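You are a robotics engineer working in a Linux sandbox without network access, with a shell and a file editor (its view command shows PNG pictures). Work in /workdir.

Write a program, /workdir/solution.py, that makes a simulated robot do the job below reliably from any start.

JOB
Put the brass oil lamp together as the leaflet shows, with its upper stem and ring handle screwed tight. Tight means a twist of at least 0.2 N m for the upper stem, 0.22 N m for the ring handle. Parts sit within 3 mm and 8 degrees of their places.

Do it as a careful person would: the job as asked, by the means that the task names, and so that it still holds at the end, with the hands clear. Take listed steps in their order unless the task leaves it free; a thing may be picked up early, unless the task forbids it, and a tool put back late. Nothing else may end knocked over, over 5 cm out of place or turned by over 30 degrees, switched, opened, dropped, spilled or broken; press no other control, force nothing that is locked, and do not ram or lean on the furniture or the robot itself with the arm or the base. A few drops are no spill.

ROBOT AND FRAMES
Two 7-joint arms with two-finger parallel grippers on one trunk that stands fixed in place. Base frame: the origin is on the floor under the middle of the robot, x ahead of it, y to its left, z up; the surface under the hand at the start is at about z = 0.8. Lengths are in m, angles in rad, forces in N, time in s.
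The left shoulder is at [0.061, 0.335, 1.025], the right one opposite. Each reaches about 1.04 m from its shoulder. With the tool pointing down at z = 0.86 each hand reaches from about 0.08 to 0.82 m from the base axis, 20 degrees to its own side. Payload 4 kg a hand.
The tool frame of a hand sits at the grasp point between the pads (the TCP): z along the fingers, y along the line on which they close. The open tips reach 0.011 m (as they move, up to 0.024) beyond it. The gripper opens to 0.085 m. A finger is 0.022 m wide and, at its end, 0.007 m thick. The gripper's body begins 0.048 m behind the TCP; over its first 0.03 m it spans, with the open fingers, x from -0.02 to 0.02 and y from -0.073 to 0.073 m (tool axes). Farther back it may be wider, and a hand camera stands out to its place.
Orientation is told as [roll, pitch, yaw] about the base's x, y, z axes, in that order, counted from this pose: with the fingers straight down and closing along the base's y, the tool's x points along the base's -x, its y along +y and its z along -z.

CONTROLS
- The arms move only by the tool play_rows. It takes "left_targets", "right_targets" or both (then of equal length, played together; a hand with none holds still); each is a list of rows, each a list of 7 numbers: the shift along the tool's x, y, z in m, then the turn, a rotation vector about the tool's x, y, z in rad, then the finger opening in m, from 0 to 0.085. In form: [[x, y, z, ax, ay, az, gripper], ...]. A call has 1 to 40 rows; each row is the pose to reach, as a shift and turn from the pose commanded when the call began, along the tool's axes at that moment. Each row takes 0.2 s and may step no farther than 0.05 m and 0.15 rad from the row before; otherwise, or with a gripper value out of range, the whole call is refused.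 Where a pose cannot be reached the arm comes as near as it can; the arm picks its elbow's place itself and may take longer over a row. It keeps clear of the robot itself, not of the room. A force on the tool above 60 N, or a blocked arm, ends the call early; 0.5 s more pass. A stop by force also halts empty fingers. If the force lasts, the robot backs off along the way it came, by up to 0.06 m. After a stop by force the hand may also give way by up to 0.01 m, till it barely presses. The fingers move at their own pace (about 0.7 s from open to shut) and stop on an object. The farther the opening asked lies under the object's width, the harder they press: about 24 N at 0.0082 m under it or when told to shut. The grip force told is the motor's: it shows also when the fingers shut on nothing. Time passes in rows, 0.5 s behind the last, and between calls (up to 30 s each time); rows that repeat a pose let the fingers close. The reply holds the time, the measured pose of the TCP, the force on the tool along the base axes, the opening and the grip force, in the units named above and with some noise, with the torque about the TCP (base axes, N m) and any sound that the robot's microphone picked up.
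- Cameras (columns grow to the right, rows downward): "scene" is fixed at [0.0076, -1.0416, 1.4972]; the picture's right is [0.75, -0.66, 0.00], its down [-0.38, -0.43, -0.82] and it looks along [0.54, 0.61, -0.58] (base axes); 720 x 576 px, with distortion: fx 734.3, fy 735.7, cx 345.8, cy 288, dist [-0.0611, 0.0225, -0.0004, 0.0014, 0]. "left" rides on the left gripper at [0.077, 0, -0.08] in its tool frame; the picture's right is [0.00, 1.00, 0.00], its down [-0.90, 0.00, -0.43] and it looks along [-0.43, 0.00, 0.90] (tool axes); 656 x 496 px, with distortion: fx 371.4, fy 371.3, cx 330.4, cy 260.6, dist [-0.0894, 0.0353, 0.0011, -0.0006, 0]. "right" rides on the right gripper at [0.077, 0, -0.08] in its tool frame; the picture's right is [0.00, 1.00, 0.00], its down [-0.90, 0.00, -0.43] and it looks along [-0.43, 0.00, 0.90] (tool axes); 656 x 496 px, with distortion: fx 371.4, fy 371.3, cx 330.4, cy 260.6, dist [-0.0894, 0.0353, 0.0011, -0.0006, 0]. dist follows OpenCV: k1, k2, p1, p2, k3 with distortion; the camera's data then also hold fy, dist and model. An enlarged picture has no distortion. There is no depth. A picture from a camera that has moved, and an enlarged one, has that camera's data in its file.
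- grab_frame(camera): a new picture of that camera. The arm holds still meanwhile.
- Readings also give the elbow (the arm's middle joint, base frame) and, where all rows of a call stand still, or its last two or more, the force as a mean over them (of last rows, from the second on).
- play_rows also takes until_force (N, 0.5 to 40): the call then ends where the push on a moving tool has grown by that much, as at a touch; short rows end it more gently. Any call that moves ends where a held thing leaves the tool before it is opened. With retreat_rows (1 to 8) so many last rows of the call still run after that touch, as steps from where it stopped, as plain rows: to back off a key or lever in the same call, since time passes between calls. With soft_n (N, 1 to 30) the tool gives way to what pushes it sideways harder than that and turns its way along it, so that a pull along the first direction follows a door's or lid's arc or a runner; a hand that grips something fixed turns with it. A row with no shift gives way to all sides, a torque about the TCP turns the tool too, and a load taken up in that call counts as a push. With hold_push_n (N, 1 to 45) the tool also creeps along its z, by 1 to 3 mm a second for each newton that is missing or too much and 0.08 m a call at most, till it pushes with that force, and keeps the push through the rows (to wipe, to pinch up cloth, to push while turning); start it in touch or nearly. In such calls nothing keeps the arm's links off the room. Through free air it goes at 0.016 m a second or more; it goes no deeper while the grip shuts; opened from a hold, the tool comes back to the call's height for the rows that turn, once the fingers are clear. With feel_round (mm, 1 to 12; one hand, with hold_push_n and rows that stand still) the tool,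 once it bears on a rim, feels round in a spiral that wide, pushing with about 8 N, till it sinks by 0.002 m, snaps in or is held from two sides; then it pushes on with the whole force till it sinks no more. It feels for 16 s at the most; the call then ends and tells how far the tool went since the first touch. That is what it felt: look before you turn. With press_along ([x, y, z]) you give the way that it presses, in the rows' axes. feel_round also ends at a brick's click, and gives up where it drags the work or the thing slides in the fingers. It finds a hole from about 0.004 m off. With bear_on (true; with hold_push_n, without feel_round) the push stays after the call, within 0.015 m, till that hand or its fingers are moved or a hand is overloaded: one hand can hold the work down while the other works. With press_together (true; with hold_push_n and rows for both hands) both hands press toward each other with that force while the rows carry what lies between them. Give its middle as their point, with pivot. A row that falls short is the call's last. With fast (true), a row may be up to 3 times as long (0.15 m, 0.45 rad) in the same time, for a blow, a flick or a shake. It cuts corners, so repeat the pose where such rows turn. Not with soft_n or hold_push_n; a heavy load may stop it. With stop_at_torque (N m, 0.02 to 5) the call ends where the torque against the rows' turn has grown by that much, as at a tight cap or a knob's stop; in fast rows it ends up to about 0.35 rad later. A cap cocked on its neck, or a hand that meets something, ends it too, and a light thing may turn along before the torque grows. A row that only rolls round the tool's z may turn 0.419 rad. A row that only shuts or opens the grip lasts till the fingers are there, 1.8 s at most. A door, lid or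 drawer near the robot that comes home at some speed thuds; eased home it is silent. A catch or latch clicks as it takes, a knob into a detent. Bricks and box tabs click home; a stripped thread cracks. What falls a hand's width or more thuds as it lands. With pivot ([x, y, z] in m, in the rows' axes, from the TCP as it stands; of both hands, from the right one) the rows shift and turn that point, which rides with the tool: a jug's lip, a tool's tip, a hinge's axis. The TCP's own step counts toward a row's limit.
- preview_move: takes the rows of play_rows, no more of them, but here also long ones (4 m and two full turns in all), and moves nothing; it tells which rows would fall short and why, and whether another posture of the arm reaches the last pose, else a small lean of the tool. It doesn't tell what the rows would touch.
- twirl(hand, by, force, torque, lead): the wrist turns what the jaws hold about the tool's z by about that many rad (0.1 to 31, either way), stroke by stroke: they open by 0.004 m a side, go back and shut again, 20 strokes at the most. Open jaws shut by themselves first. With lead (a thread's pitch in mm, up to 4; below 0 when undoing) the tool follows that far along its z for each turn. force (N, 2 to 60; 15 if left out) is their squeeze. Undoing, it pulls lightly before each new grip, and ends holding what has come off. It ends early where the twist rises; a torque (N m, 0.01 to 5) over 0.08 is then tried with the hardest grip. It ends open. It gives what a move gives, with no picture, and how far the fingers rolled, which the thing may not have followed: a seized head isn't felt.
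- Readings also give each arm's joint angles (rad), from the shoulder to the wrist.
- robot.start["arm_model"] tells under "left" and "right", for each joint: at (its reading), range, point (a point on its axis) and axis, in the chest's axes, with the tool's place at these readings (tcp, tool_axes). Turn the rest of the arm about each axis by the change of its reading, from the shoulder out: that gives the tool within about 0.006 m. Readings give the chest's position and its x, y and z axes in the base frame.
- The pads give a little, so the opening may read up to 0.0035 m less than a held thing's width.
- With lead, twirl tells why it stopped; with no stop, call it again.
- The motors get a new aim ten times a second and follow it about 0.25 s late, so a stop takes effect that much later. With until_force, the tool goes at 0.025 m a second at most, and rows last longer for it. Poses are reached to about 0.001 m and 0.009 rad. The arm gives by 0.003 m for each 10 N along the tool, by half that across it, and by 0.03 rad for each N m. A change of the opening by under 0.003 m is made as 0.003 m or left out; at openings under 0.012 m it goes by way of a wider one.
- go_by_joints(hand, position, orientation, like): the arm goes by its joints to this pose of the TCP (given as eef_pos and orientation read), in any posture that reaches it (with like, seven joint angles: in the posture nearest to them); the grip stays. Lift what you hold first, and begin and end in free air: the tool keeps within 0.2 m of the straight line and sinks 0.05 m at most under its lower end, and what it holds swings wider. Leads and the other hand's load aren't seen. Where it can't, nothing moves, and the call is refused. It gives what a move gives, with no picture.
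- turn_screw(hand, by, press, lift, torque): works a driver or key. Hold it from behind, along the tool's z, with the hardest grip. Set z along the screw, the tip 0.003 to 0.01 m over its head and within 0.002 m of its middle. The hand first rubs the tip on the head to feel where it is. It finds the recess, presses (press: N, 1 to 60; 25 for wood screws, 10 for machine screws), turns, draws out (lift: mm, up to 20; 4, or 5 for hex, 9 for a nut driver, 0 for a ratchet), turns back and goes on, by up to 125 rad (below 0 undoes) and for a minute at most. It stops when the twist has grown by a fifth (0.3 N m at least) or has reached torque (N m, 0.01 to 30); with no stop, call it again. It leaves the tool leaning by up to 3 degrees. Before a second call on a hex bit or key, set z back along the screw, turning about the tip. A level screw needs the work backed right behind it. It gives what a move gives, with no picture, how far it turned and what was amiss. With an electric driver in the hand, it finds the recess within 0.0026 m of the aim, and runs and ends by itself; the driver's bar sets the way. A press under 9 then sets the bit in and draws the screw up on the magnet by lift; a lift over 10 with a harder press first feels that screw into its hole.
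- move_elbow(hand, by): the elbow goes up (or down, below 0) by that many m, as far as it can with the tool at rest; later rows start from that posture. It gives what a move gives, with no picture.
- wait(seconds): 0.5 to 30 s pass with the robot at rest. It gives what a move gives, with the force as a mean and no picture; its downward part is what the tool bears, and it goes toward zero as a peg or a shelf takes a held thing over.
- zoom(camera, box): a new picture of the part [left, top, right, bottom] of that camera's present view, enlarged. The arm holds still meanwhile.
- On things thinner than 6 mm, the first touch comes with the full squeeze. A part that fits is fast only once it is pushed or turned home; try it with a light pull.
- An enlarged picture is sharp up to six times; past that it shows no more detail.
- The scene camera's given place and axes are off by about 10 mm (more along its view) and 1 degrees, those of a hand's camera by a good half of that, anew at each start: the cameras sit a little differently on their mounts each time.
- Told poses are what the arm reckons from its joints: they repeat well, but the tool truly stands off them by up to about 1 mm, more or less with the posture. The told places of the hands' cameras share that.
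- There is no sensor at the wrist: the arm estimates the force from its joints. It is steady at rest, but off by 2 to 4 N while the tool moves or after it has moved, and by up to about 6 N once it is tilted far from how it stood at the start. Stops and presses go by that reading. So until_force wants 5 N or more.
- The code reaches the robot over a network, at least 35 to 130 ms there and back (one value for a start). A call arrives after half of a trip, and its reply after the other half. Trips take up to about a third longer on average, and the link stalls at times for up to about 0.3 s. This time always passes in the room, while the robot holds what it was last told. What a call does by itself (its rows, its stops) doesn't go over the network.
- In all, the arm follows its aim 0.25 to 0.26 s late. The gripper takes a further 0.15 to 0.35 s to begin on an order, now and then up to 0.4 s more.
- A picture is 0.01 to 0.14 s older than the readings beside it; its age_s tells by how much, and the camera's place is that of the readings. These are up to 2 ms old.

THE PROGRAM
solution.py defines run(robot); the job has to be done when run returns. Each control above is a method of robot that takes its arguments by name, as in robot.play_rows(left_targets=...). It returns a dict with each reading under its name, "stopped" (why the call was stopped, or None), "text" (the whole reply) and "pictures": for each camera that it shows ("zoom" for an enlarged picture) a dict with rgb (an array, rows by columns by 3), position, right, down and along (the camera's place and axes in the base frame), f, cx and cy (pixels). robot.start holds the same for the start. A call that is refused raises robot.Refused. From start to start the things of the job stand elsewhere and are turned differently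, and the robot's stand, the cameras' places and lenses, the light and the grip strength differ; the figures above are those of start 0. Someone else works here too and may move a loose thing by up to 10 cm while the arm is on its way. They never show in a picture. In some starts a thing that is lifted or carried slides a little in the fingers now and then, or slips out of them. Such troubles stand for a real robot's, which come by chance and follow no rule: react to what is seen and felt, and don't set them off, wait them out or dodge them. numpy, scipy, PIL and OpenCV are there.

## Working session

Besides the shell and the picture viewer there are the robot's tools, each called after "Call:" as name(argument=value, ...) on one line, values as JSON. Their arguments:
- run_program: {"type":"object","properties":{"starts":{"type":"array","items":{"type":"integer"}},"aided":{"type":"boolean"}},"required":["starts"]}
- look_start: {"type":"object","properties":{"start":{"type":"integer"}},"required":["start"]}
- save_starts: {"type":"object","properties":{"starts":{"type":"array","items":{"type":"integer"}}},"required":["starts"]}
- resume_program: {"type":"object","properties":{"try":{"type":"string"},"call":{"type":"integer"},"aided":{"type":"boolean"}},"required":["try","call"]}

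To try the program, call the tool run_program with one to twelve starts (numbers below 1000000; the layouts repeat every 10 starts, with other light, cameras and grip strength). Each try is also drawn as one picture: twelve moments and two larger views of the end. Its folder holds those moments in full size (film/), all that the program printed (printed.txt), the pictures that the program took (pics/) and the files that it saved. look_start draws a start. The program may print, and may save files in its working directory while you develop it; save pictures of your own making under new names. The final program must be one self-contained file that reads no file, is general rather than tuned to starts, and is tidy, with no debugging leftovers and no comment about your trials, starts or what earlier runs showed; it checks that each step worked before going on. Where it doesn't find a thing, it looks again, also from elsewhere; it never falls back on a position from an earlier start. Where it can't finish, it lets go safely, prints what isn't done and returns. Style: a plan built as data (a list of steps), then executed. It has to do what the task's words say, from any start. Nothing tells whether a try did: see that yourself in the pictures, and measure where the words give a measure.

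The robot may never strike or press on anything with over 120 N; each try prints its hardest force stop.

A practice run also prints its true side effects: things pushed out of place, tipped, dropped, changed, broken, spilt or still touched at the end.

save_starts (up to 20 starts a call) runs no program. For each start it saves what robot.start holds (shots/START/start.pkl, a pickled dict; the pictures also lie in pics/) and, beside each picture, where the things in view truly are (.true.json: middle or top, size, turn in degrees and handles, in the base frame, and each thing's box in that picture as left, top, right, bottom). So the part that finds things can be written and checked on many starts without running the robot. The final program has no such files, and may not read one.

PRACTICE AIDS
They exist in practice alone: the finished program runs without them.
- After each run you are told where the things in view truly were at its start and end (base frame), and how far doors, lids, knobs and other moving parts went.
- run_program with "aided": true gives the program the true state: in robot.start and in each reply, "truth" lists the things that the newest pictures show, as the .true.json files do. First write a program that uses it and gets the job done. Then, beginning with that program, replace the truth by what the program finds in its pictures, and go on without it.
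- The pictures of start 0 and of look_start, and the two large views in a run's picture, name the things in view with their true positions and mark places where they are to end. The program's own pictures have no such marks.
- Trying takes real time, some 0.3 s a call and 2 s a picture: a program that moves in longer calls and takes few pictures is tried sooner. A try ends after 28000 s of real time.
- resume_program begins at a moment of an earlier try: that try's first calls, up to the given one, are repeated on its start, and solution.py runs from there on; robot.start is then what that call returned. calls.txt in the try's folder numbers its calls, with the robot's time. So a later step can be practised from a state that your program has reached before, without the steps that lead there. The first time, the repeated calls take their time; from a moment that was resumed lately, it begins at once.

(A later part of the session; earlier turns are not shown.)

```bash
cd /workdir && cat src/n_handle.py
```

```text
# ---------------------------------------------------------------- measuring parts in the hand and on the lamp

SWELL = 0.3 * MM
IN_HAND = (1.5 * MM, 0.6 * MM, 1.5 * MM, 0.015, 0.1, 0.015)
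SEATED = (1.5 * MM, 1.5 * MM, 1.5 * MM, 0.04, 0.04, 0.05)
SLIDES = np.array([pose(rot(EY * turn), (x, 0, z)) for x, z, turn in itertools.product((-7 * MM, 0, 7 * MM), (0, 8 * MM), (-0.25, 0, 0.25))])


def standing(thing, shift=2.5 * MM, rise=1 * MM):
    """A guess at a thing that can only have shifted and turned on its spot."""
    return Guess(*thing.body, (shift, shift, rise, 1e-4, 1e-4, 0.1 if thing.kind.turns else 1e-4), swell=SWELL)


def twists(thing):
    """Poses to which a standing thing may have been turned."""
    turns = np.arange(0.15, np.pi / thing.kind.turns, 0.15) if thing.kind.turns else ()
    return [thing.T @ spin(side * turn) for turn in turns for side in (1, -1)]


def fit_again(guess, starts, views, others, drifts):
    """The guess, or one fitted from another of these starts that the pictures bear out clearly better."""
    best = guess
    for T in starts if guess.support < 0.5 else ():
        other = replace(guess, T=T)
        fit([other], views, others, (5, 3, 1.5, 0.8), drifts)
        best = other if other.support > max(best.support, guess.support + 0.08) and other.shown.sum() > 0.5 * guess.shown.sum() else best
    return best


def departure(before, thing, after):
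    """How far a thing's surface has gone from one pose to another, at the most."""
    points = thing.kind.shape.cloud(6 * MM)
    if not thing.kind.turns:
        after = after @ spin(-heading(inv(before) @ after))
    return np.linalg.norm(apply(after, points) - apply(before, points), axis=1).max()


def line_up(bench, arm, held, views):
    """Slides the lamp and the second camera to where two views show its larger parts; a thin rod alone is easily mistaken."""
    parts = [part for part in bench.things if part not in bench.loose and part.kind in (FOOT, PAN, FONT, LID, STEM, BAR)]
    guesses = [standing(part, 0.6 * MM, 0.7 * MM) for part in parts]
    others = [*bench.bodies([arm.load, *parts]), arm.body]
    _, drift, slid = fit([held, *guesses], views, others, (5, 3, 1.5, 0.8), (0.0, 2 * MM), 2 * MM)
    note("line up", slid / MM, drift / MM, [guess.support for guess in guesses])  # dev
    if any(guess.clear for guess in guesses):
        bench.slide_lamp(slid)
        views[1].T = shifted(views[1].T, -drift)


def sight(bench, arm, host, mouth):
    """Measures with both cameras how the held thing sits in the fingers and where its host stands.

    Gives the larger change, or None if the pictures don't show the thing.
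    """
    thing, stood = arm.load, host.T
    views = [zoom_on(eye, np.r_[thing.corners, mouth + 0.012 * np.r_[np.eye(3), -np.eye(3)]], 4 * MM) for eye in (arm, arm.other)]
    [keep(v, "sight", kind=thing.kind.name, T=thing.T, tool=arm.T, host=host.kind.name, H=host.T, others=[(t.kind.name, t.T) for t in bench.things if t not in (thing, host)]) for v in views]  # dev
    held, drifts = Guess(*thing.body, IN_HAND, arm.T, SWELL), (0.0, 1.5 * MM)
    if host.kind is not FONT:
        line_up(bench, arm, held, views)
    lamp, others = standing(host, 1 * MM, 0.7 * MM), [*bench.bodies([thing, host]), arm.body]
    fit([held, lamp], views, others, (4, 2.5, 1.5, 0.8, 0.5), drifts)
    if min(held.support, lamp.support) < 0.5:
        note("poor sight", held.borne / held.shown, lamp.borne / lamp.shown)  # dev
        held = fit_again(held, arm.T @ SLIDES @ arm.hold, views, [*others, host.body], drifts)
        lamp = fit_again(lamp, twists(host), views, [*others, (held.shape, held.T)], drifts)
        fit([held, lamp], views, others, (2.5, 1.5, 0.8, 0.5), drifts)
    D = inv(arm.T) @ held.T @ inv(thing.T) @ arm.T  # dev
    note("sight", thing.kind.name, held.borne / held.shown, D[:3, 3] / MM, rotvec(D[:3, :3]) / DEG, "lamp", lamp.borne / lamp.shown, (lamp.shown / MM).round(), (lamp.T - host.T)[:3, 3] / MM, heading(lamp.T @ inv(host.T)) / DEG)  # dev
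    if lamp.shown.sum() > 30 * MM and lamp.support < 0.3:
        check_seats(bench, {eye.hand: eye for eye in (arm, arm.other)}, [host])
        raise Trouble(f"the {host.kind.name} is not where it was")
    if not held.clear:
        return None
    stands = lamp.T if lamp.clear else host.T
    change = max(departure(thing.T, thing, held.T), departure(stood, host, stands))
    arm.hold, thing.T = inv(arm.T) @ held.T, held.T
    bench.slide_lamp((stands - host.T)[:3, 3])
    bench.move(host, stands)
    return change


def astray(bench, arms, things, views):
    """Measures the lamp in these views; gives the things that they don't show in their seats, with how much they show of each."""
    hosts, hands = [thing.host for thing in things], [arm.body for arm in arms.values()]
    shown = [thing for thing in dict.fromkeys([*bench.done.values(), *things]) if thing in things or (thing and thing in hosts)]
    bearers = [thing for thing in shown if thing in hosts or thing.kind in (FOOT, FONT, BAR)]

    def fitted():
        guesses = {thing: standing(thing, 0.4 * MM) if thing in bearers else Guess(*thing.body, SEATED, swell=SWELL) for thing in shown}
        slid = fit(list(guesses.values()), views, bench.bodies(shown) + hands, (4, 2.5, 1.5, 0.8), 1.5 * MM, 2.5 * MM)[-1]
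        note("slid", slid / MM)  # dev
        bench.slide_lamp(slid * any(guesses[thing].clear for thing in bearers))
        return guesses

    guesses = fitted()
    for thing in bearers:
        guess = fit_again(guesses[thing], twists(thing), views, bench.bodies([thing]) + hands, 1.5 * MM)
        if guess.clear and departure(thing.T, thing, guess.T) > 3 * MM:
            note("shoved", thing.kind.name, (guess.T - thing.T)[:3, 3] / MM, heading(guess.T @ inv(thing.T)) / DEG)  # dev
            bench.move(thing, guess.T)
            guesses = fitted()
    [keep(v, "check", others=[(t.kind.name, t.T) for t in bench.things], fitted=[(t.kind.name, g.T) for t, g in guesses.items()]) for v in views]  # dev
    doubtful = {}
    for thing, guess in guesses.items():
        off = apply(guess.T, thing.kind.shape.middle) - thing.middle
        note("check", thing.kind.name, guess.borne / guess.shown, (guess.shown / MM).round(), off / MM, rotvec(guess.T[:3, :3] @ thing.T[:3, :3].T) / DEG)  # dev
        if guess.clear and thing in bearers:
            bench.move(thing, guess.T)
        if thing in things and not (guess.clear and (thing in bearers or np.linalg.norm(off[:2]) < 4 * MM) and abs(off[2]) < 2.8 * MM):
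            doubtful[thing] = guess.shown.max()
    return doubtful


def check_seats(bench, arms, needed):
    """Checks that these parts sit on the lamp, and so do the loosely held ones in sight; looks closer where in doubt."""
    things = [thing for thing in bench.things if thing in needed or (thing.host and thing.kind in (WICK, BAR, SHADE))]
    views = [zoom_on(arm, np.concatenate([thing.corners for thing in things]), 15 * MM) for arm in arms.values()]
    sites = {thing: Site(thing.middle, thing.kind.shape.radius + 0.025, [thing.kind])
             for thing, shown in astray(bench, arms, things, views).items() if thing in needed or shown > 45 * MM}
    examine(bench, arms, list(sites.values()))
    for thing, site in sites.items():
        thing.lost = not site.views or bool(astray(bench, arms, [thing], site.views))
    lost = [thing.kind.name for thing in sites if thing.lost]
    if lost:
        raise Trouble(f"not in its seat: {', '.join(lost)}")


# ---------------------------------------------------------------- taking and putting down

def creep(arm, goal, pace, force):
    """Goes straight to a pose by so much a row; tells whether a touch stopped it."""
    return arm.line(goal, pace, until_force=force)


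def withdraw(arm):
    """Draws a hand straight out of a tight place: upward with its load, or else open and the way it came."""
    stance, arm.stance = arm.stance, None
    if stance and arm.load:
        arm.line(shifted(arm.T, (stance.above - arm.T)[2, 3] * UP), 0.008)
    elif stance:
        arm.fingers(stance.opening)
        arm.line(shifted(arm.T, (stance.back - stance.tool)[:3, 3]), 0.012)


def reach_round(bench, arm, thing, stance, eyes, rise):
    """Brings the open fingers round a thing, after a last look at it."""
    if not arm.other.stance:
        make_way(bench, arm.other)
    arm.fingers(stance.opening)
    travel(bench, arm, stance.q_back)
    arm.line(stance.back)
    guess, views = standing(thing, rise=rise), [zoom_on(eye, thing.corners) for eye in eyes]
    [keep(v, "close", kind=thing.kind.name, T=thing.T) for v in views]  # dev
    guess.slack = (*guess.slack[:5], 0.1 if thing.kind.turns or thing.T[2, 2] < 0.99 else 1e-4)
    fit([guess], views, bench.bodies([thing]) + fingers_in(views[0]), (4, 2.5, 1.5, 0.8), (0.0, 1.5 * MM)[:len(views)])
    change, moved = guess.T @ inv(thing.T), departure(thing.T, thing, guess.T)
    note("pick", thing.kind.name, arm.hand, guess.borne / guess.shown, (guess.shown / MM).round(), (apply(change, thing.middle) - thing.middle) / MM, heading(change) / DEG)  # dev
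    if guess.clear:
        bench.move(thing, guess.T)
    elif thing.host:
        check_seats(bench, {eye.hand: eye for eye in eyes}, [thing])
    else:
        thing.lost = True
    if not guess.clear or moved > 6 * MM:
        raise Trouble(f"the {thing.kind.name} is not where it was")
    arm.line(change @ stance.back)
    arm.stance = stance
    if creep(arm, change @ stance.tool, 5 * MM, 12):
        thing.lost = not thing.host
        raise Trouble(f"the fingers met something on the way to the {thing.kind.name}")


def put_straight_down(bench, arm):
    """Lowers what an arm holds till it touches something, and lets go."""
    start = arm.T
    creep(arm, shifted(start, (bench.table - arm.load.corners[:, 2].min()) * UP), 3 * MM, 7)
    arm.load = None
    arm.fingers(arm.gap + 10 * MM)
    arm.line(shifted(arm.T, (start - arm.T)[:3, 3]))


def pick(bench, transfer):
    arm, thing, stance = transfer.arm, transfer.thing, transfer.pick
    bench.tried.append((thing.kind, arm.hand, transfer.hold))
    reach_round(bench, arm, thing, stance, [arm], 0.2 * MM)
    arm.fingers(0)
    note("gripped", arm.gap / MM, transfer.width / MM, arm.read("finger_force"))  # dev
    if abs(arm.gap - transfer.width) > 4.5 * MM:
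        thing.lost = True
        raise Trouble(f"the fingers missed the {thing.kind.name}")
    arm.load, arm.hold = thing, inv(stance.tool) @ stance.part
    arm.origin, gap = arm.T @ arm.hold, arm.gap
    if arm.other.load is thing:
        arm.origin = arm.other.origin
        let_go(arm.other)
    withdraw(arm)
    if abs(arm.gap - gap) > 1.8 * MM:
        thing.lost = True
        put_straight_down(bench, arm)
        raise Trouble(f"the {thing.kind.name} has slid in the fingers")


def let_go(arm):
    arm.load = None
    withdraw(arm)


def glide(bench, arm, goal):
    """Carries a heavy load to a pose slowly and level, so that it does not swing; tells whether there was such a way."""
    space = Space(bench, arm)
    for rise in (0.0, 0.03, 0.06):
        corners = [arm.T, shifted(arm.T, ((goal - arm.T)[2, 3] + rise) * UP), shifted(goal, rise * UP), goal]
        tools = np.concatenate([between(a, b, 6 * MM, 0.04) for a, b in zip(corners, corners[1:])])
        path = arm.chain.follow(arm.q, tools)
        if path is not None and np.isfinite(arm.chain.strain(path)).all() and space.room(path).min() > 6 * MM:
            note("glide", rise)  # dev
            arm.rows(tools)
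            return True
    return False


def carry(bench, arm, stance):
    make_way(bench, arm.other)
    if not (arm.load.kind is FOOT and glide(bench, arm, stance.above)):
        travel(bench, arm, stance.q_above)
        arm.line(stance.above)


def set_down(bench, arm, stance):
    """Carries the held thing to a place on the table, lowers it till it rests there and lets go."""
    carry(bench, arm, stance)
    arm.stance = stance
    creep(arm, shifted(stance.part @ inv(arm.hold), -1 * MM * UP), 2 * MM, 7)
    arm.load.T = stance.part
    let_go(arm)


def stance_with_load(bench, arm, goal):
    """The best way to put down at a goal what an arm holds, as it holds it; or None."""
    return Stances(bench, arm, arm.load, goal, inv(arm.hold)[None], [arm.gap]).best(0)


# ---------------------------------------------------------------- sliding a part into its seat

def poor_sight(tools):
    """A cost for tool poses whose camera looks upward, or along the line on which the other hand's camera looks."""
    along = tools[..., :3, :3] @ unit(-CAMERA[:3, 3])
    return ramp(np.abs(along[..., 1]), 0.65, 0.9) + 0.6 * ramp(along[..., 2], -0.1, 0.3)


def showing_pose(bench, arm, mouth):
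    """The nearest free pose beside the present one at which the held thing does not hide mouth from the hand's camera."""
    own = np.r_[apply(arm.hold, arm.load.kind.shape.cloud(3 * MM)), finger_shape(round(arm.gap / MM)).cloud(3 * MM)]
    ways = spin(np.arange(12) * np.pi / 6)[:, :3, 0]
    space = Space(bench, arm)
    for T in shifted(arm.T, np.concatenate([[np.zeros(3)], *(ways * r for r in np.arange(0.01, 0.09, 0.006))])):
        local = apply(inv(T), mouth) - CAMERA[:3, 3]
        if angle_between(own - CAMERA[:3, 3], local).min() * np.linalg.norm(local) > 11 * MM:
            path = arm.chain.follow(arm.q, between(arm.T, T, 0.015))
            if path is not None and space.room(path).min() > 5 * MM:
                return T
    return arm.T


def feel_for_mouth(arm):
    """Has a part that bears on the rim of its seat feel round for the way in; tells whether it sank."""
    height = arm.T[2, 3]
    arm.play(np.zeros((2, 6)), hold_push_n=5, feel_round=3, press_along=(-arm.T[2, :3]).tolist())
    note("felt", (arm.T[2, 3] - height) / MM)  # dev
    return arm.T[2, 3] < height - 2 * MM


def slide_in(arm, stance, tool, depth, short):
    """Lowers the held part by depth towards the tool pose at which it is seated, stopping short of it; tells whether it went in."""
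    arm.line(shifted(tool, (depth + 10 * MM) * UP), 0.01)
    arm.stance = stance
    arm.line(shifted(tool, (depth + 4 * MM) * UP), 2 * MM)
    note("over", (arm.T - tool)[:3, 3] / MM - (0, 0, depth / MM + 4))  # dev
    touched = creep(arm, shifted(tool, max(depth - 8 * MM, short) * UP), 1 * MM, 6)
    note("entry", touched, (arm.T - tool)[:3, 3] / MM - (0, 0, depth / MM))  # dev
    if touched and arm.load.kind is SHADE:
        keep(arm.other.zoom(arm.load.T[:3, 3], 0.03), "watch")  # dev
        touched = not feel_for_mouth(arm)
        tool = shifted(tool, (arm.T - tool)[:3, 3] * (1, 1, 0))
    if not touched and (arm.T - tool)[2, 3] > short + 1 * MM:
        touched = creep(arm, shifted(tool, short * UP), 3 * MM if depth > 20 * MM else 1 * MM, 10)
        note("slide", touched, (arm.T - tool)[:3, 3] / MM)  # dev
    keep(arm.other.zoom(arm.load.middle, 0.04), "watch")  # dev
    height = (arm.T - tool)[2, 3]
    return height < short + 4 * MM and not (touched and height > depth - 4 * MM)


# ---------------------------------------------------------------- screwing

PITCH, THREAD_TURNS, WRIST_RANGE = 1.25 * MM, 4.0, 5.98


@dataclass
class Brace:
    """How the free hand holds the lamp from the side.

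    grips: (place in mm, width in mm, heading from which the hand comes in degrees).
    """
    kind: Kind
    grips: list


@dataclass
class Thread:
    """How a part is screwed. Lengths are in mm, twists in N m.

    width: what the pads hold; span: what the open fingers turn round; height: the TCP's over the part's underside;
    pace: the roll in each row while the part runs free; first_stroke: the roll with which it is started in one go.
    """
    width: float
    span: float
    height: float
    pace: float
    least_twist: float
    most_twist: float
    brace: Brace
    first_stroke: float = 0.0


class Winder:
    """A hand that stands over a threaded part with its open fingers round it, and follows it down to its seat."""

    def __init__(self, arm, thing, thread, seat):
        self.arm, self.thing, self.thread = arm, thing, thread
        self.axis, self.lowest = arm.T[:2, 3], seat[2] + thread.height * MM

    @property
    def turns_left(self):
        return THREAD_TURNS - self.thing.wound

    def roll_back(self, angle):
        """Rolls the open hand back and brings it over the part's middle again."""
        self.arm.roll(-angle, 0.4)
        self.arm.line(pose(self.arm.T[:3, :3], (*self.axis, self.lowest + PITCH * max(self.turns_left, 0))))

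    def twist(self, grip, by, pace, limit):
        """Grips, rolls clockwise (or back, if by is below 0) and opens again; tells whether a twist of limit stopped the roll."""
        arm = self.arm
        arm.fingers(grip)
        if abs(arm.gap - self.thread.width * MM) > 4.5 * MM:
            raise Trouble("the fingers have lost the part that they turn")
        start, left = arm.T, arm.roll_left
        stopped = arm.roll(by, pace, stop_at_torque=limit)
        turned = left - arm.roll_left
        turned += wrap(heading(start @ inv(arm.T)) - turned)
        self.thing.wound += turned / (2 * np.pi)
        if abs(turned - np.pi) < 0.75:
            self.axis = (start + arm.T)[:2, 3] / 2
        moment, gap, force, z = arm.read("moment")[2], arm.gap, arm.read("finger_force"), arm.T[2, 3]  # dev
        arm.fingers(arm.stance.opening)
        note("wring", by, limit, stopped, turned, "twist", moment - arm.read("moment")[2], self.axis / MM, (z - self.lowest) / MM, "wound", self.thing.wound, gap / MM, force)  # dev
        spy(arm)  # dev
        return stopped

    def stroke(self, grip, by, pace, limit):
        """Twists as far as the wrist lets it, after rolling back if need be."""
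        if self.arm.roll_left < min(by + 0.4, np.pi - 0.3):
            self.roll_back(np.pi)
        return self.twist(grip, min(by, self.arm.roll_left - 0.35), pace, limit)

    def start_on(self):
        """Gives the first turn without letting go: till the thread has taken, a fresh touch can shake the wick holders out."""
        arm, longest = self.arm, self.thread.first_stroke
        for _ in range(3):
            if arm.roll_left < WRIST_RANGE - 0.1:
                self.roll_back(WRIST_RANGE - arm.roll_left)
        by = next((by for by in longest - np.arange(5) * 0.15 if arm.can_roll(by)), arm.roll_left - 0.35)
        note("left", arm.roll_left, by)  # dev
        self.twist(0.0, by, self.thread.pace, 1.0)

    def ease(self):
        """Undoes the part by a quarter turn if it has been wound home before."""
        if self.turns_left < 0.3:
            self.thing.wound = THREAD_TURNS
            self.stroke(0.0, -np.pi / 2, 0.04, 2 * self.thread.most_twist)

    def holds(self, twist):
        """Gives a short turn with the hardest grip; tells whether the part stood up to this twist."""
        return self.stroke(0.0, 0.6, 0.03, twist)

    def tighten(self):
        """Turns a seated part as tight as the pads can without harm; tells whether that is well over what is needed."""
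        enough, most = self.thread.least_twist + 0.05, self.thread.most_twist
        return self.holds(enough) and (self.holds(most) or (self.turns_left < -0.15 and self.holds(enough)))

    def wind_home(self):
        """Turns the part by half turns with a light grip till it seats, then tightens it; tells whether it got tight.

        The arm's estimate of the twist wanders, so a stop counts only near the thread's end or if it comes again and again.
        """
        thread, stalls = self.thread, 0
        for _ in range(24):
            before = self.turns_left
            stopped = self.stroke((thread.width - 3) * MM, np.pi, thread.pace, thread.least_twist + 0.05)
            stalls = stalls + 1 if before - self.turns_left < 0.05 else 0
            if (self.turns_left < (0.2 if stopped else -0.1) or stalls > 2) and self.tighten():
                return True
        return False


def bracing(bench, arm, brace, winding):
    """The best stance in which an arm can brace the lamp clear of a hand that rolls at the pose winding, or None."""
    thing, rows = bench.part(brace.kind), []
    for (place, width, side), tilt in itertools.product(brace.grips, (-45, -60, -75, 70, 80, 90, 100)):
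        tips = tool_pose(np.multiply(place, MM), side * DEG + np.pi * (tilt > 0), tilt * DEG)
        rows.append((tips @ pose(p=(6 * MM - fingertip(width * MM)) * UP), width * MM, abs(abs(tilt) - 90) / 90 + abs(side) / 300))
    holds = Holds(*map(np.array, zip(*rows)), look_alikes(thing.kind)).fitting(thing.kind)
    swept = np.concatenate([apply(winding @ turn, hand_corners(0.055)) for turn in spin(np.arange(72) * 5 * DEG)])
    holds = holds[hand_room(thing.T @ holds.poses, 0.04, swept) > 8 * MM]
    stances = Stances(bench, arm, thing, Goal(thing.T @ holds.turns, 0.0), holds.poses, holds.widths + 3 * MM)
    found = [replace(stance, cost=stance.cost + cost) for n, cost in enumerate(holds.costs) if (stance := stances.best(n))]
    return min(found, key=lambda stance: stance.cost, default=None)


def hold_still(bench, arm, brace):
    """Has a hand hold a part of the lamp so that it neither rattles nor turns along; tells whether there was a way to."""
    stance = bracing(bench, arm, brace, arm.other.T)
    note("steady", stance and (stance.cost, stance.tool[:3, 2], stance.tool[2, 0], stance.opening))  # dev
    if stance:
        reach_round(bench, arm, bench.part(brace.kind), stance, [arm], 0.2 * MM)
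        arm.fingers(0)
        note("braced", arm.gap / MM, arm.read("finger_force"), arm.read("force"))  # dev
    return bool(stance)


def bar_skew(bench):
    """By how much the bar is turned from the nearest two of the font's arms."""
    return wrap(4 * heading(bench.part(BAR).T @ inv(bench.part(FONT).T))) / 4


def line_up_bar(bench, arm):
    """Has the hand that holds the bar turn it in line with the font's arms."""
    bar, start = bench.part(BAR), arm.T
    note("skew", bar_skew(bench) / DEG)  # dev
    turns = spin(np.linspace(0, -bar_skew(bench), 2 + int(abs(bar_skew(bench)) / 0.03))[1:])
    arm.rows(bar.T @ turns @ inv(bar.T) @ start, until_force=8)
    bench.move(bar, bar.T @ spin(heading(arm.T @ inv(start))))
```

```bash
cd /workdir && cat src/p_steps.py src/q_run.py src/g_arm.py; cat tmp/y0.py tmp/y20.py
```

```text
# ---------------------------------------------------------------- the steps

TRIMS = np.array([0, 7, 14, 21]) * MM
MEETINGS = np.array([(-0.02, 0.0, 0.36), (-0.02, 0.12, 0.3), (0.0, 0.16, 0.2)])
FOOT_SLIDE = 0.07  # the heavy foot may sink this far in the fingers
BAR_LEAD = 4 * DEG  # tightening the ring handle draws the bar round by about this much


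def best_transfer(bench, arms, thing, holds, goals, best=None):
    """The best way for either arm to take a thing to one of these goals, if it is better than the one given."""
    for arm in sorted(arms.values(), key=lambda arm: -SIDE[arm.hand] * thing.middle[1]):
        best = plan_transfer(bench, arm, thing, holds, goals, best.cost - 0.3 if best else np.inf) or best
    note("plan", thing.kind.name, len(holds.turns), len(goals), describe(best))  # dev
    return best


def put_away(bench, arm):
    """Puts down what an arm holds: where it came from or at a free place."""
    for goal in itertools.chain([Goal(arm.origin[None], 0.035)], table_goals(bench, arm.load)):
        stance = stance_with_load(bench, arm, goal)
        if stance:
            return set_down(bench, arm, stance)
    raise Trouble(f"there is no place to put down the {arm.load.kind.name}")


def set_aside(bench, arms, thing, trim=0.0):
    """Moves a thing to a free place, as upright as one grip can get it, and looks how it lies; tells whether there was a way."""
    goals, roomier = list(table_goals(bench, thing)), bench.trimmed(thing.middle, trim)
    transfer = best_transfer(roomier, arms, thing, edge_grasps() if thing.kind is SHADE else grasps(thing.kind, rough=True), goals)
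    if thing.kind is not SHADE and (not transfer or transfer.place.part[2, 2] < 0.9):
        transfer = best_transfer(roomier, arms, thing, pinches(thing, 40 if trim else 12), goals, transfer)
    if transfer:
        pick(bench, transfer)
        set_down(bench, transfer.arm, transfer.place)
        find_again(bench, arms, thing)
    return bool(transfer)


def plan_relay(bench, arms, shade, goal):
    """The best way for one hand to hold up a shade by its tab and for the other to take it on to a goal, or None."""
    by_tab, relays = edge_grasps()[edge_grasps().widths < 20 * MM], []
    for giver, meeting in itertools.product(arms.values(), MEETINGS):
        side = SIDE[giver.hand]
        poses = pose(rot(45 * DEG * side * EX), bench.spot + meeting * (1, side, 1)) @ YAWS
        first = plan_transfer(bench, giver, shade, by_tab, [Goal(poses, 0.0, lambda tools: 2 + 2 * side * tools[..., 1, 2])])
        if first:
            crowded = bench.with_clutter(np.r_[bench.clutter, Space.of_arm(giver, first.place.q_above, -0.01)])
            second = plan_transfer(crowded, giver.other, Thing(SHADE, first.place.part), grasps(SHADE), [goal])
            note("relay", meeting, describe(first), "||", describe(second))  # dev
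            relays += [(first, replace(second, thing=shade))] if second else []
    return min(relays, key=lambda relay: relay[0].cost + relay[1].cost, default=None)


def hand_over(bench, first, second):
    pick(bench, first)
    carry(bench, first.arm, first.place)
    first.arm.stance = first.place
    pick(bench, second)


def take(bench, arms, kind, goal):
    """Gets a part into a hand that can put it at a goal; gives that arm and its stance.

    Where no grip serves, the part is first laid down more handily, or its neighbours are moved away.
    A shade that has fallen flat cannot be stood up, so it is handed over.
    """
    for arm in (arm for arm in arms.values() if arm.load):
        stance = arm.load.kind is kind and stance_with_load(bench, arm, goal)
        if stance:
            return arm, stance
        put_away(bench, arm)
    for _ in range(4):
        things = sorted((thing for thing in bench.loose if thing.kind is kind), key=lambda thing: -thing.middle[2])
        if not things:
            raise Trouble(f"the {kind.name} is not to be seen")
        for thing in things:
            transfer = best_transfer(bench, arms, thing, grasps(kind), [goal])
            if transfer:
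                pick(bench, transfer)
                return transfer.arm, transfer.place
        relay = kind is SHADE and plan_relay(bench, arms, things[0], goal)
        if relay:
            hand_over(bench, *relay)
            return relay[1].arm, relay[1].place
        away = {other: reach_of(other, things[0].middle) for other in bench.loose if other.kind not in (kind, FOOT, SHADE)}
        neighbours = sorted((other for other in away if away[other] < 0.09), key=away.get)
        if not any(set_aside(bench, arms, thing, trim) for trim in TRIMS for thing in things + neighbours):
            break
    raise Trouble(f"there is no way to bring the {kind.name} to its place")


def stand(bench, arms, step):
    """Stands the foot where a hand can come straight down on the finished lamp."""
    foot = bench.part(FOOT)
    bench.spot = lamp_spot(bench, arms)
    note("spot", bench.spot / MM, foot.T[:3, 3] / MM, bench.edge)  # dev
    for arm in arms.values():
        choose_rest(bench, arm, bench.spot)
    for thing in bench.loose:
        if thing is not foot and reach_of(thing, bench.spot) < FOOT_ROOM and not set_aside(bench, arms, thing):
            raise Trouble(f"the {thing.kind.name} cannot be moved out of the foot's way")
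    if np.linalg.norm(foot.T[:3, 3] - bench.spot) > 5 * MM:
        set_down(bench, *take(bench, arms, FOOT, Goal(shifted(YAWS, bench.spot), FOOT_SLIDE)))
    foot.T = pose(p=foot.T[:3, 3])
    check_seats(bench, arms, [foot])
    return foot


def seats(bench, step):
    """The poses in which a step's part may end."""
    host = bench.part(step.host)
    turns = look_alikes(SHADE) if step.kind is SHADE else YAWS
    if step.kind is BAR:
        turns = spin(heading(bench.part(FONT).T) + BAR_LEAD - heading(host.T)) @ look_alikes(FONT)
    return host.T @ shifted(turns, np.array(step.seat) * MM)


def nearest_seat(bench, step, T):
    poses = seats(bench, step)
    return poses[np.argmax((poses[:, :3, :3] * T[:3, :3]).sum((1, 2)))]


def insert(bench, arm, stance, step):
    """Takes aim with the part that is held over its seat and slides it in; where it meets the rim, it aims a little aside."""
    thing, depth, misses = arm.load, step.depth * MM, 0
    for _ in range(8):
        mouth = nearest_seat(bench, step, stance.part)[:3, 3] + depth * UP
        arm.line(showing_pose(bench, arm, mouth))
        change = sight(bench, arm, bench.part(step.host), mouth)
        if change is None:
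            break
        if departure(stance.part, thing, stance.tool @ arm.hold) > 5 * MM:
            raise Trouble(f"the {thing.kind.name} has slid in the fingers")
        if change < 2.5 * MM:
            aside = 0.8 * MM * np.sqrt(misses) * rot(2.4 * misses * UP) @ EX
            if slide_in(arm, stance, shifted(nearest_seat(bench, step, stance.part), aside) @ inv(arm.hold), depth, step.short * MM):
                return
            withdraw(arm)
            misses += 1
    put_away(bench, arm)
    raise Trouble(f"the {thing.kind.name} could not be brought into its seat")


def shade_hand(bench):
    return "left" if sum(thing.T[1, 3] for thing in bench.things if thing.kind is SHADE) > 0 else "right"


def far_slot_first(bench, T):
    """The look-alike of the bar's pose that has its second slot away from the shades' side, where either hand can fill it."""
    return T if T[1, 0] * SIDE[shade_hand(bench)] > 0 else T @ spin(np.pi)


def slot_reach(bench, arms, bars):
    """For each pose of the bar, a cost for how awkwardly the arm on the shades' side gets to its two slots."""
    arm = arms[shade_hand(bench)]
    tools = tool_pose([[(x, 0, 0.095)] for x in (SLOT_RADIUS, -SLOT_RADIUS)], np.array([90, -90]) * DEG, 30 * DEG)
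    costs = arm.chain.postures((bars[:, None, None] @ tools).reshape(-1, 4, 4))[1].reshape(len(bars), 2, -1).min(2)
    note("slots", arm.hand, costs.ravel(), [heading(T) / DEG for T in bars])  # dev
    return 2 * np.minimum(costs, 3).sum(1)


def mount(bench, arms, step):
    """Slides a part over its rod or into its socket and lets it settle."""
    poses = seats(bench, step)
    later = slot_reach(bench, arms, poses) if step.kind is BAR else 0.0
    arm, stance = take(bench, arms, step.kind, Goal(poses, (step.depth + 14) * MM, lambda tools: poor_sight(tools) + later))
    thing = arm.load
    carry(bench, arm, stance)
    with contextlib.suppress(Slip):
        insert(bench, arm, stance, step)
    seat = nearest_seat(bench, step, stance.part)
    thing.T, thing.host, thing.lost = far_slot_first(bench, seat) if step.kind is BAR else seat, bench.part(step.host), False
    let_go(arm)
    bench.done[step] = thing
    check_seats(bench, arms, [thing])
    return thing


def winding_stance(bench, arms, thing, thread):
    """The arm that best comes straight down on a threaded part while the other braces the lamp, and its stance."""
    hold, goal, options = pose(TOOL_DOWN, thread.height * MM * UP), Goal(thing.T @ look_alikes(thing.kind), 0.0), []
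    for arm in arms.values():
        stance = Stances(bench, arm, thing, goal, hold[None], [thread.span * MM]).best(0)
        if stance:
            brace = bracing(bench, arm.other, thread.brace, stance.tool)
            note("screw", arm.hand, stance.cost, stance.q_back, "brace", brace and brace.cost)  # dev
            options.append((stance.cost + (0.5 * brace.cost if brace else 4), arm, stance))
    if not options:
        raise Trouble(f"no hand can come down on the {thing.kind.name}")
    return min(options, key=lambda option: option[0])[1:]


def screw(bench, arms, step):
    """Screws a part that stands on its thread tight; the bar under the ring handle is kept in line meanwhile."""
    thing, thread = bench.part(step.kind), step.thread
    arm, stance = winding_stance(bench, arms, thing, thread)
    reach_round(bench, arm, thing, stance, [arm, arm.other], 2 * MM)
    start, seat = arm.T, apply(thing.host.T, np.array(step.seat) * MM)
    winder = Winder(arm, thing, thread, seat)
    try:
        if thread.first_stroke and not thing.wound:
            winder.start_on()
        if hold_still(bench, arm.other, thread.brace) and thing.kind is RING:
            winder.ease()
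            line_up_bar(bench, arm.other)
        tight = winder.wind_home()
    finally:
        turned = spin(heading(arm.T @ inv(start)) if thing.kind.turns else 0.0)
        thing.T = shifted(pose(thing.T[:3, :3]) @ turned, seat + PITCH * max(winder.turns_left, 0) * UP)
    withdraw(arm.other)
    withdraw(arm)
    if not tight:
        raise Trouble(f"the {thing.kind.name} does not get tight")
    check_seats(bench, arms, [thing])
    if thing.kind is RING and abs(bar_skew(bench)) > 7 * DEG:
        raise Trouble("the bar is out of line")
    thing.kind is RING and note("skew", bar_skew(bench) / DEG)  # dev
    return thing


def finish(bench, arms, step):
    """Takes the hands away and checks the parts that nothing holds down."""
    for arm in arms.values():
        get_ready(bench, arm)
    check_seats(bench, arms, [thing for thing in bench.things if thing.kind in (WICK, BAR, RING, SHADE)])


@dataclass(eq=False)
class Step:
    """One thing to do. Lengths are in mm.

    seat: where the part ends in its host's frame; depth: how far it slides to get there; short: how high over it the fingers open.
    """
    action: callable
    kind: Kind = None
    host: Kind = None
    seat: tuple = None
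    depth: float = 0.0
    short: float = 2.0
    thread: Thread = None

    def __str__(self):
        return self.action.__name__ + (f" the {self.kind.name}" if self.kind else "")


BY_A_CUP = Brace(FONT, [((58, 0, 29), 18, side) for side in range(-40, 41, 10)])
BY_A_SLOT = Brace(BAR, [((58, 0, 8), 24.4, 0), ((58, 12, 8), 10.6, 90), ((58, -12, 8), 10.6, -90)])

PLAN = [
    Step(stand, FOOT),
    Step(mount, BALUSTER, FOOT, (0, 0, 28), 144),
    Step(mount, PAN, FOOT, (0, 0, 66), 106),
    Step(mount, BEAD, FOOT, (0, 0, 82), 90),
    Step(mount, FONT, FOOT, (0, 0, 100), 72),
    *[Step(mount, WICK, FONT, (x, y, 27.6), 12.4) for x, y in ((58, 0), (-58, 0), (0, 58), (0, -58))],
    Step(mount, LID, FOOT, (0, 0, 140), 32),
    Step(mount, STEM, FOOT, (0, 0, 165), 7, short=-1),
    Step(screw, STEM, seat=(0, 0, 160), thread=Thread(26, 26, 32, 0.4, least_twist=0.2, most_twist=0.42, brace=BY_A_CUP, first_stroke=6.9)),
    Step(mount, BAR, STEM, (0, 0, 40), 36),
    Step(mount, COLLAR, STEM, (0, 0, 54.2), 21.8),
    Step(mount, RING, STEM, (0, 0, 71.5), 4.5, short=-2.5),
    Step(screw, RING, seat=(0, 0, 66.2), thread=Thread(6.4, 36, 50, 0.08, least_twist=0.22, most_twist=0.38, brace=BY_A_SLOT)),
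    *[Step(mount, SHADE, BAR, (x, 0, 3.2), 12.8) for x in (58, -58)],
    Step(finish),
]


# ---------------------------------------------------------------- carrying out the plan

ATTEMPTS = 7


def get_bearings(bench, arms, step):
    """Frees the hands from tight places, and looks for the parts that have gone astray or that a step needs."""
    for arm in arms.values():
        withdraw(arm)
    if bench.drop_lost() or step.kind in bench.missing:
        search(bench, arms)


def next_step(bench):
    return next((step for step in PLAN if step not in bench.done), None)


def carry_out(bench, arms):
    """Does the steps in their order; after a setback it goes back to the first one that is not done."""
    setbacks = dict.fromkeys(PLAN, 0)
    while step := next_step(bench):
        try:
            get_bearings(bench, arms, step)
            step = next_step(bench)
            bench.done[step] = step.action(bench, arms, step)
            bench.tried.clear()
            checkpoint("s%d" % PLAN.index(step), (bench, arms))  # dev
        except Trouble as trouble:
            print(f"Setback ({step}): {trouble}")
            note("SETBACK", step, trouble), checkpoint("trouble", (bench, arms))  # dev
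            setbacks[step] += 1
            if setbacks[step] == ATTEMPTS:
                raise


def give_up(bench, arms):
    """Puts down what the hands hold and takes them away."""
    for arm in arms.values():
        with contextlib.suppress(Trouble):
            withdraw(arm)
        for unload in (put_away, put_straight_down):
            with contextlib.suppress(Trouble):
                if arm.load:
                    unload(bench, arm)
        with contextlib.suppress(Trouble):
            if arm.rest is not None:
                make_way(bench, arm)


def run(robot):
    robot = Recorder(robot)  # dev
    bench, readings = Bench(), dict(robot.start)
    arms = {hand: Arm(robot, hand, readings) for hand in HANDS}
    arms["left"].other, arms["right"].other = arms["right"], arms["left"]
    readings.pop("pictures")  # dev
    try:
        survey(bench, arms)
        checkpoint("survey", (bench, arms))  # dev
        carry_out(bench, arms)
        print("The lamp is together.")
    except Trouble as trouble:
        give_up(bench, arms)
        print(f"Gave up: {trouble}. Not done: {'; '.join(str(step) for step in PLAN if step not in bench.done)}.")


# ---------------------------------------------------------------- one arm of the robot

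class Trouble(Exception):
    """A move or a check went wrong."""


class Slip(Trouble):
    """The held thing has left the fingers."""


class Refusal(Trouble):
    """The robot would not do as it was told, and has not moved."""


TOOL_DOWN = np.diag([-1.0, 1.0, -1.0])
LOST_HOLD = "left the tool"


def tool_pose(p, yaw, tilt):
    """The tool leaning toward the heading yaw by tilt, with its camera on the upper side."""
    R = spin(np.add(yaw, np.pi))[..., :3, :3] @ TOOL_DOWN @ rot(np.multiply.outer(tilt, EY))
    return pose(R, p)


def between(A, B, step, turn=0.12):
    """Evenly spaced poses on the straight way from A to B, without A."""
    shift, twist = B[:3, 3] - A[:3, 3], rotvec(B[:3, :3] @ A[:3, :3].T)
    count = int(max(1, np.ceil(np.linalg.norm(shift) / step), np.ceil(np.linalg.norm(twist) / turn)))
    share = np.arange(1, count + 1)[:, None] / count
    return pose(rot(share * twist) @ A[:3, :3], A[:3, 3] + share * shift)


def rolling(by, step):
    """The shifts and turns that roll a tool about its own axis."""
    return np.outer(np.linspace(0, by, 1 + int(np.ceil(abs(by) / step)))[1:], (0, 0, 0, 0, 0, 1))


class Arm:
    def __init__(self, robot, hand, readings):
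        self.robot, self.hand, self.readings = robot, hand, readings
        chest = pose(np.array(readings["chest axes"]).T, readings["chest position"])
        self.chain = Chain(readings["arm_model"][hand], chest, SIDE[hand])
        self.lens = {key: readings["pictures"][hand][key] for key in ("f", "cx", "cy", "dist")}
        self.mount, self.camera_slide, self.camera_offset, self.offset = np.eye(4), np.eye(4), np.zeros(3), np.zeros(3)
        self.grip, self.gain = WIDE_OPEN, np.ones(3, np.float32)
        self.trail, self.shunned = [], []
        self.load = self.hold = self.origin = self.stance = self.other = self.rest = None

    def read(self, name):
        return np.array(self.readings[f"{self.hand}_{name}"])

    @property
    def told(self):
        return pose(Rotation.from_euler("xyz", self.read("orientation")).as_matrix() @ TOOL_DOWN, self.read("eef_pos"))

    @property
    def T(self):
        return shifted(self.told, self.offset)

    @property
    def q(self):
        return self.read("joint angles")

    @property
    def gap(self):
        return float(self.read("finger_gap"))

    @property
    def body(self):
        return finger_shape(round(self.gap / MM), None), self.T

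    @property
    def roll_left(self):
        """How far the last joint can still roll the tool clockwise."""
        return self.chain.limit[6, 1] - self.q[6] * np.sign(self.chain.axes[6] @ self.chain.home[:3, 2])

    def call(self, control, **arguments):
        """Uses a control, and checks that nothing has stopped it but what was asked to."""
        try:
            reply = getattr(self.robot, control)(**arguments)
        except self.robot.Refused as refusal:
            raise Refusal(f"{control} was refused: {refusal}") from None
        self.readings.update({key: value for key, value in reply.items() if key != "pictures"})
        stopped, thing = reply.get("stopped") or "", self.load
        if thing:
            thing.T = self.T @ self.hold
            if LOST_HOLD in stopped or (self.gap < 2 * MM and thing.kind is not SHADE):
                self.load, thing.lost = None, True
                raise Slip(f"the {thing.kind.name} slipped out of the fingers")
        if stopped and LOST_HOLD not in stopped and not {"until_force", "stop_at_torque", "feel_round"} & set(arguments):
            raise Trouble(f"the {self.hand} arm was stopped: {stopped}")
        return reply

    def targets(self, steps):
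        return {f"{self.hand}_targets": np.c_[steps, np.full(len(steps), self.grip)].tolist()}

    def play(self, steps, **options):
        """Plays rows of shifts and turns; tells whether a touch or a twist ended them."""
        stopped = self.call("play_rows", **self.targets(steps), **options)["stopped"]
        return bool(stopped) and LOST_HOLD not in stopped

    def rows(self, tools, **options):
        """Takes the tool through these poses; tells whether a touch stopped it."""
        for first in range(0, len(tools), 40):
            D = inv(tools[first - 1] if first else self.T) @ tools[first:first + 40]
            if self.play(np.c_[D[:, :3, 3], rotvec(D[:, :3, :3])], **options):
                return True
        if np.linalg.norm((tools[-1] - self.T)[:3, 3]) > 12 * MM:
            raise Trouble(f"the {self.hand} arm fell short")
        return False

    def line(self, goal, step=0.02, **options):
        return self.rows(between(self.T, goal, step), **options)

    def roll(self, by, step, **options):
        """Turns the tool about its own axis; tells whether a twist stopped it."""
        return self.play(rolling(by, step), **options)

    def can_roll(self, by):
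        """Whether the wrist, helped by the elbow, can turn the tool so far about its own axis."""
        return "fall short" not in self.call("preview_move", **self.targets(rolling(by, 0.4)))["text"]

    def fingers(self, opening):
        opening = float(np.clip(opening, 0, WIDE_OPEN))
        if opening != self.grip:
            self.grip = opening
            self.play(np.zeros((1, 6)))
            if self.readings["stopped"]:
                self.play(np.zeros((1, 6)))

    def swing_to(self, q):
        """Goes by the joints to this posture."""
        T = self.chain.forward(q[None])[0][0]
        angles = Rotation.from_matrix(T[:3, :3] @ TOOL_DOWN).as_euler("xyz")
        self.call("go_by_joints", hand=self.hand, position=T[:3, 3].tolist(), orientation=angles.tolist(), like=q.tolist())

    def correct(self, view):
        view.T = shifted(view.told @ self.camera_slide @ self.mount, self.camera_offset + self.offset)
        view.tool, view.gain = shifted(view.told_tool, self.offset), self.gain
        return view

    def frame(self):
        picture = self.call("grab_frame", camera=self.hand)["pictures"][self.hand]
        return self.correct(View(picture, self.hand, self.gap, self.told))

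    def zoom(self, centre, radius):
        """An enlarged picture of the ball about centre."""
        lens, size = self.lens, np.array([656, 496])
        x = apply(inv(self.T @ CAMERA @ self.mount), centre)
        uv = x[:2] / max(x[2], 0.03)
        spread = min(uv @ uv, 1.5)
        uv = uv * (1 + lens["dist"][0] * spread + lens["dist"][1] * spread ** 2) * lens["f"] + (lens["cx"], lens["cy"])
        half = np.clip(lens["f"] * radius / max(x[2], 0.03), 41, 248) * size / size[1]
        uv = np.clip(uv, half, size - half)
        box = np.r_[uv - half, uv + half].round().astype(int).tolist()
        picture = self.call("zoom", camera=self.hand, box=box)["pictures"]["zoom"]
        return self.correct(View(picture, self.hand, self.gap, self.told))
def begin(robot, call):
    robot = Recorder(robot)
    start = os.getcwd().split("_")[-1]
    bench, arms = restore(sorted(glob.glob("/workdir/runs/0[345]?_%s/state_%04d_s*" % (start, call)))[0], robot)
    return robot, bench, arms
def above(bench, arms, height):
    """the arm that best comes straight down on the lamp; it goes there with shut fingers"""
    best = None
    for arm in arms.values():
        tools = tool_pose(bench.part(FOOT).T[:3, 3] + height * UP, np.arange(12) * np.pi / 6, 0)
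        q, c = arm.chain.postures(tools)
        c = c + 0.1 * effort(q, arm.q)
        k = np.unravel_index(c.argmin(), c.shape)
        if not best or c[k] < best[0]: best = (c[k], arm, arm.chain.follow(q[k], tools[k[0]][None])[-1], tools[k[0]])
    _, arm, q, T = best
    make_way(bench, arm.other)
    travel(bench, arm, q)
    arm.line(T)
    return arm
LAST = {}
def watch(bench, eye, tag, radius=0.085):
    v = keep(eye.zoom(bench.part(FOOT).T[:3, 3] + 0.125 * UP, radius), "watch")
    T = [t for t in eye.readings["truth"] if t["name"].split()[-1] in ("foot", "baluster", "pan", "bead", "font", "lid", "stem", "holder") and np.hypot(*(np.array(t["centre"][:2]) - bench.part(FOOT).T[:2, 3])) < 0.1]
    s = " ".join("%s %.0f%s z%.0f" % (t["name"].split()[-1][:3], t["yaw"], "/%d" % t["tilt"] if t["tilt"] else "", t["centre"][2] * 1000) for t in T)
    if s != LAST.get(0): note("TRUE", tag, s)
    LAST[0] = s
    return sum(t["name"] == "wick holder" and abs(t["centre"][2] - 0.946) < 0.006 for t in T)
def round_stem(bench, arms):
    step = next_step(bench)
    thing, thread = bench.part(step.kind), step.thread
    arm, stance = winding_stance(bench, arms, thing, thread)
    reach_round(bench, arm, thing, stance, [arm, arm.other], 2 * MM)
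    return arm, thing, thread, step
def kicked(bench, eye, tag):
    eye.zoom(bench.part(FOOT).T[:3, 3] + 0.125 * UP, 0.085)
    T = [t for t in eye.readings["truth"] if t["name"].split()[-1] in ("font", "lid", "holder")]
    now, was = np.array([t["yaw"] for t in T]), LAST.get(1)
    LAST[1] = now
    if was is None or len(was) != len(now) or np.abs(wrap((now - was) * DEG)).max() > 4 * DEG:
        note("KICK" if was is not None else "FIRST", tag, now, [round(t["centre"][2] * 1000) for t in T])
        return was is not None
def closings(bench, arm, tag, n, shut, wide, roll=0.0):
    for k in range(n):
        arm.fingers(shut)
        if kicked(bench, arm.other, "%s shut%d" % (tag, k)): return True
        arm.fingers(wide)
        if roll: arm.roll(roll * (-1) ** (k // 4), 0.3)
        if kicked(bench, arm.other, "%s open%d" % (tag, k)): return True
    note("TRUE calm", tag)
def cycles(bench, arm, eye, tag, n, shut, wide, every=2):
    for k in range(n):
        arm.fingers(shut)
        arm.fingers(wide)
        if k % every == every - 1 and kicked(bench, eye, "%s cycle%d" % (tag, k)): return True
    note("TRUE calm", tag, n)
def run(robot):
    robot, bench, arms = begin(robot, 489)
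    spy.on = True
    step = next_step(bench)
    note("STEP", step)
    try:
        step.action(bench, arms, step)
        note("DONE")
    except Trouble as t:
        note("SETBACK", t)
```

```bash
cd /workdir && cat src/[a-w]_*.py src/x_dev.py tmp/y0.py tmp/y20.py > solution.py && python3 -m py_compile solution.py && cat src/x_dev.py
```

```text
# ================================================================ development only
import pickle, time, os, sys, glob
np.seterr(all='ignore')
np.set_printoptions(precision=2, suppress=True, linewidth=200)
def keep(view, tag, **more):
    d = {k: v for k, v in view.__dict__.items() if k not in ("layers", "brass")}
    d["rgb"] = cv2.imencode(".png", view.rgb)[1]
    with open("views.pkl", "ab") as f:
        pickle.dump((tag, d, dict(more, call=Recorder.count)), f)
    return view
def _fmt(w):
    if isinstance(w, (float, np.floating)): return "%.2f" % w
    if isinstance(w, (list, tuple)): return "(" + " ".join(map(_fmt, w)) + ")"
    return str(w)
def note(*words):
    with open("log.txt", "a") as f:
        print("#", Recorder.count, "cpu%.0f" % time.process_time(), *map(_fmt, words), file=f)
class Recorder:
    count = 0
    def __init__(self, robot):
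        self.robot, self.Refused, self.start = robot, robot.Refused, robot.start
    def __getattr__(self, control):
        def call(**a):
            hand = a.get("hand") or a.get("camera") or ("left" if "left_targets" in a else "right")
            rows = a.get(hand + "_targets")
            opts = {k: (np.round(v, 3).tolist() if not isinstance(v, (str, bool)) else v) for k, v in a.items() if "targets" not in k and k not in ("hand", "camera", "like", "orientation")}
            what = f"{control} {hand[0]} " + (f"n{len(rows)} {np.array(rows[-1]) * (1000, 1000, 1000, 57.3, 57.3, 57.3, 1000)} " if rows else "") + str(opts or "")
            try:
                r = getattr(self.robot, control)(**a)
            except self.robot.Refused as e:
                print("R", what, "REFUSED", e, file=open("log.txt", "a")); raise
            Recorder.count += 1
            with open("log.txt", "a") as f:
                if hand + "_eef_pos" in r:
                    g = lambda n: np.array(r[f"{hand}_{n}"])
                    print(Recorder.count, "t%.0f" % r["time"], what, "->", g("eef_pos") * 1000, "F", g("force").round(1), "M", g("moment"), "gap %.1f/%.0f" % (g("finger_gap") * 1000, g("finger_force")), (r["stopped"] or "").replace("the force on the tool changed by as much as was asked", "TOUCH").replace("; the commanded pose now lies on the row's line, as far along as the tool got", ""), file=f)
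                    known = ("time:", "left_", "right_", "chest", "truth", "left joints allow", "right joints allow", "stopped in row")
                    rest = [l for l in r["text"].split("\n") if l.strip() and not l.startswith(known)]
                    if rest: print("    TEXT", " | ".join(rest)[:600], file=f)
                else:
                    print(Recorder.count, what, file=f)
            return r
        return call
class _P(pickle.Pickler):
    def persistent_id(self, o):
        if isinstance(o, Kind): return ("kind", o.name)
        if isinstance(o, Recorder): return ("robot",)
        if isinstance(o, Step): return ("step", PLAN.index(o))
        if isinstance(o, type) and o.__module__ == Kind.__module__: return ("class", o.__name__)
    def reducer_override(self, o):
        if type(o).__module__ == Kind.__module__ and not isinstance(o, type) and not callable(o):
            return (object.__new__, (type(o),), {k: v for k, v in o.__dict__.items() if k not in ("layers", "brass", "pictures")})
        return NotImplemented
def checkpoint(name, state):
    note("CHECKPOINT", name)
    with open(f"state_{Recorder.count:04d}_{name}.pkl", "wb") as f:
        _P(f).dump(state)
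def restore(path, robot):
    class U(pickle.Unpickler):
        def persistent_load(self, p):
            return robot if p[0] == "robot" else PLAN[p[1]] if p[0] == "step" else globals()[p[1]] if p[0] == "class" else next(k for k in KINDS if k.name == p[1])
    Recorder.count = int(os.path.basename(path).split("_")[1])
    out = U(open(path, "rb")).load()
    out[0].__dict__.setdefault("tried", []), out[0].__dict__.setdefault("unseated", [])
    for t in out[0].things: t.__dict__.setdefault("wound", 0.0)
    for a in out[1].values(): a.__dict__.setdefault("camera_slide", np.eye(4)), a.__dict__.setdefault("trail", []), a.__dict__.setdefault("shunned", [])
    return out
def describe(transfer):
    def one(st):
        z = st.tool[:3, 2]
        return 'tilt %.0f az %.0f camz %.2f open %.0f c %.2f' % (np.degrees(np.arccos(np.clip(-z[2], -1, 1))), np.degrees(np.arctan2(z[1], z[0])), st.tool[2, 0], st.opening * 1000, st.cost)
    return transfer and '%s %.2f w%.0f | %s | %s' % (transfer.arm.hand, transfer.cost, transfer.width * 1000, one(transfer.pick), one(transfer.place))
def upgrade(bench, arms):
    """old pickles"""
    bench.done = {}
    for a in arms.values(): a.stance = a.origin = None
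    for t in bench.things: t.host, t.lost = None, False
    for step in PLAN:
        c = [t for t in bench.things if t.kind is step.kind and getattr(t, "mounted", False)]
        if c and step.action is mount:
            t = min(c, key=lambda t: np.linalg.norm(t.T[:3, 3] - apply(bench.part(step.host).T, np.array(step.seat) * MM)))
            t.host = bench.part(step.host); bench.done[step] = t
            if t.kind is WICK: t.T = t.host.T @ pose(p=np.array(step.seat) * MM)
        elif c: bench.done[step] = c[0]
    return bench, arms
def spy(arm):
    """aided runs: the true turns of the lamp's parts"""
    if "truth" in arm.readings or getattr(spy, "on", False):
        arm.other.zoom(arm.T[:3, 3] - 0.05 * UP, 0.12)
        note("TRUE", *["%s %.0f z%.0f" % (t["name"].split()[-1], t["yaw"], t["centre"][2] * 1000) for t in arm.readings["truth"] if t["name"].split()[-1] in ("foot", "font", "stem", "bar", "handle", "lid", "holder")])
```

Call:
resume_program(try="036_start51", call=489, aided=true)

```text
start 51: the program ran to its end; ended at 965 s after 88 calls; force stops 0; side effects: none; picture: runs/070_start51/film.png
truly, at the start (base frame, m): lamp foot middle [0.7, -0.01, 0.886], turned -90.0 degrees; baluster middle [0.585, 0.2, 0.833], turned -90.0 degrees; drip pan middle [0.68, 0.355, 0.821], turned -96.0 degrees; brass bead middle [0.562, 0.123, 0.823], turned -165.0 degrees; oil font middle [0.71, 0.16, 0.834], turned -45.0 degrees; wick holder middle [0.57, 0.32, 0.822], turned -90.0 degrees; wick holder middle [0.57, 0.27, 0.822], turned -90.0 degrees; wick holder middle [0.556, 0.382, 0.808], turned 177.0 degrees; wick holder middle [0.62, 0.27, 0.822], turned -90.0 degrees; font lid middle [0.605, -0.134, 0.824], turned 150.0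 degrees; shade bar middle [0.666, -0.206, 0.822], turned -93.0 degrees; fluted collar middle [0.659, -0.337, 0.82], turned -157.0 degrees; lamp shade middle [0.752, -0.181, 0.85], turned -3.0 degrees; lamp shade middle [0.748, -0.256, 0.85], turned -3.0 degrees; upper stem middle [0.567, -0.24, 0.826], turned 90.0 degrees; ring handle middle [0.711, -0.264, 0.822], turned -39.0 degrees
truly, at the end (base frame, m): lamp foot middle [0.583, -0.035, 0.886], turned -76.0 degrees; baluster middle [0.583, -0.035, 0.847], turned -110.0 degrees; drip pan middle [0.583, -0.035, 0.874], turned 141.0 degrees; brass bead middle [0.583, -0.035, 0.891], turned -147.0 degrees; oil font middle [0.583, -0.035, 0.92], turned -28.0 degrees; wick holder middle [0.634, -0.062, 0.946], turned -89.0 degrees; wick holder middle [0.556, -0.086, 0.946], turned -148.0 degrees; wick holder middle [0.61, 0.016, 0.946], turned 74.0 degrees; wick holder middle [0.531, -0.008, 0.946], turned -119.0 degrees; font lid middle [0.583, -0.036, 0.95], turned 127.0 degrees; shade bar middle [0.666, -0.206, 0.822], turned -93.0 degrees; fluted collar middle [0.659, -0.337, 0.82], turned -157.0 degrees; lamp shade middle [0.752, -0.181, 0.85], turned -3.0 degrees; lamp shade middle [0.748, -0.256, 0.85], turned -3.0 degrees; upper stem middle [0.583, -0.035, 0.998], turned -103.0 degrees; ring handle middle [0.711, -0.264, 0.822], turned -39.0 degrees
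```

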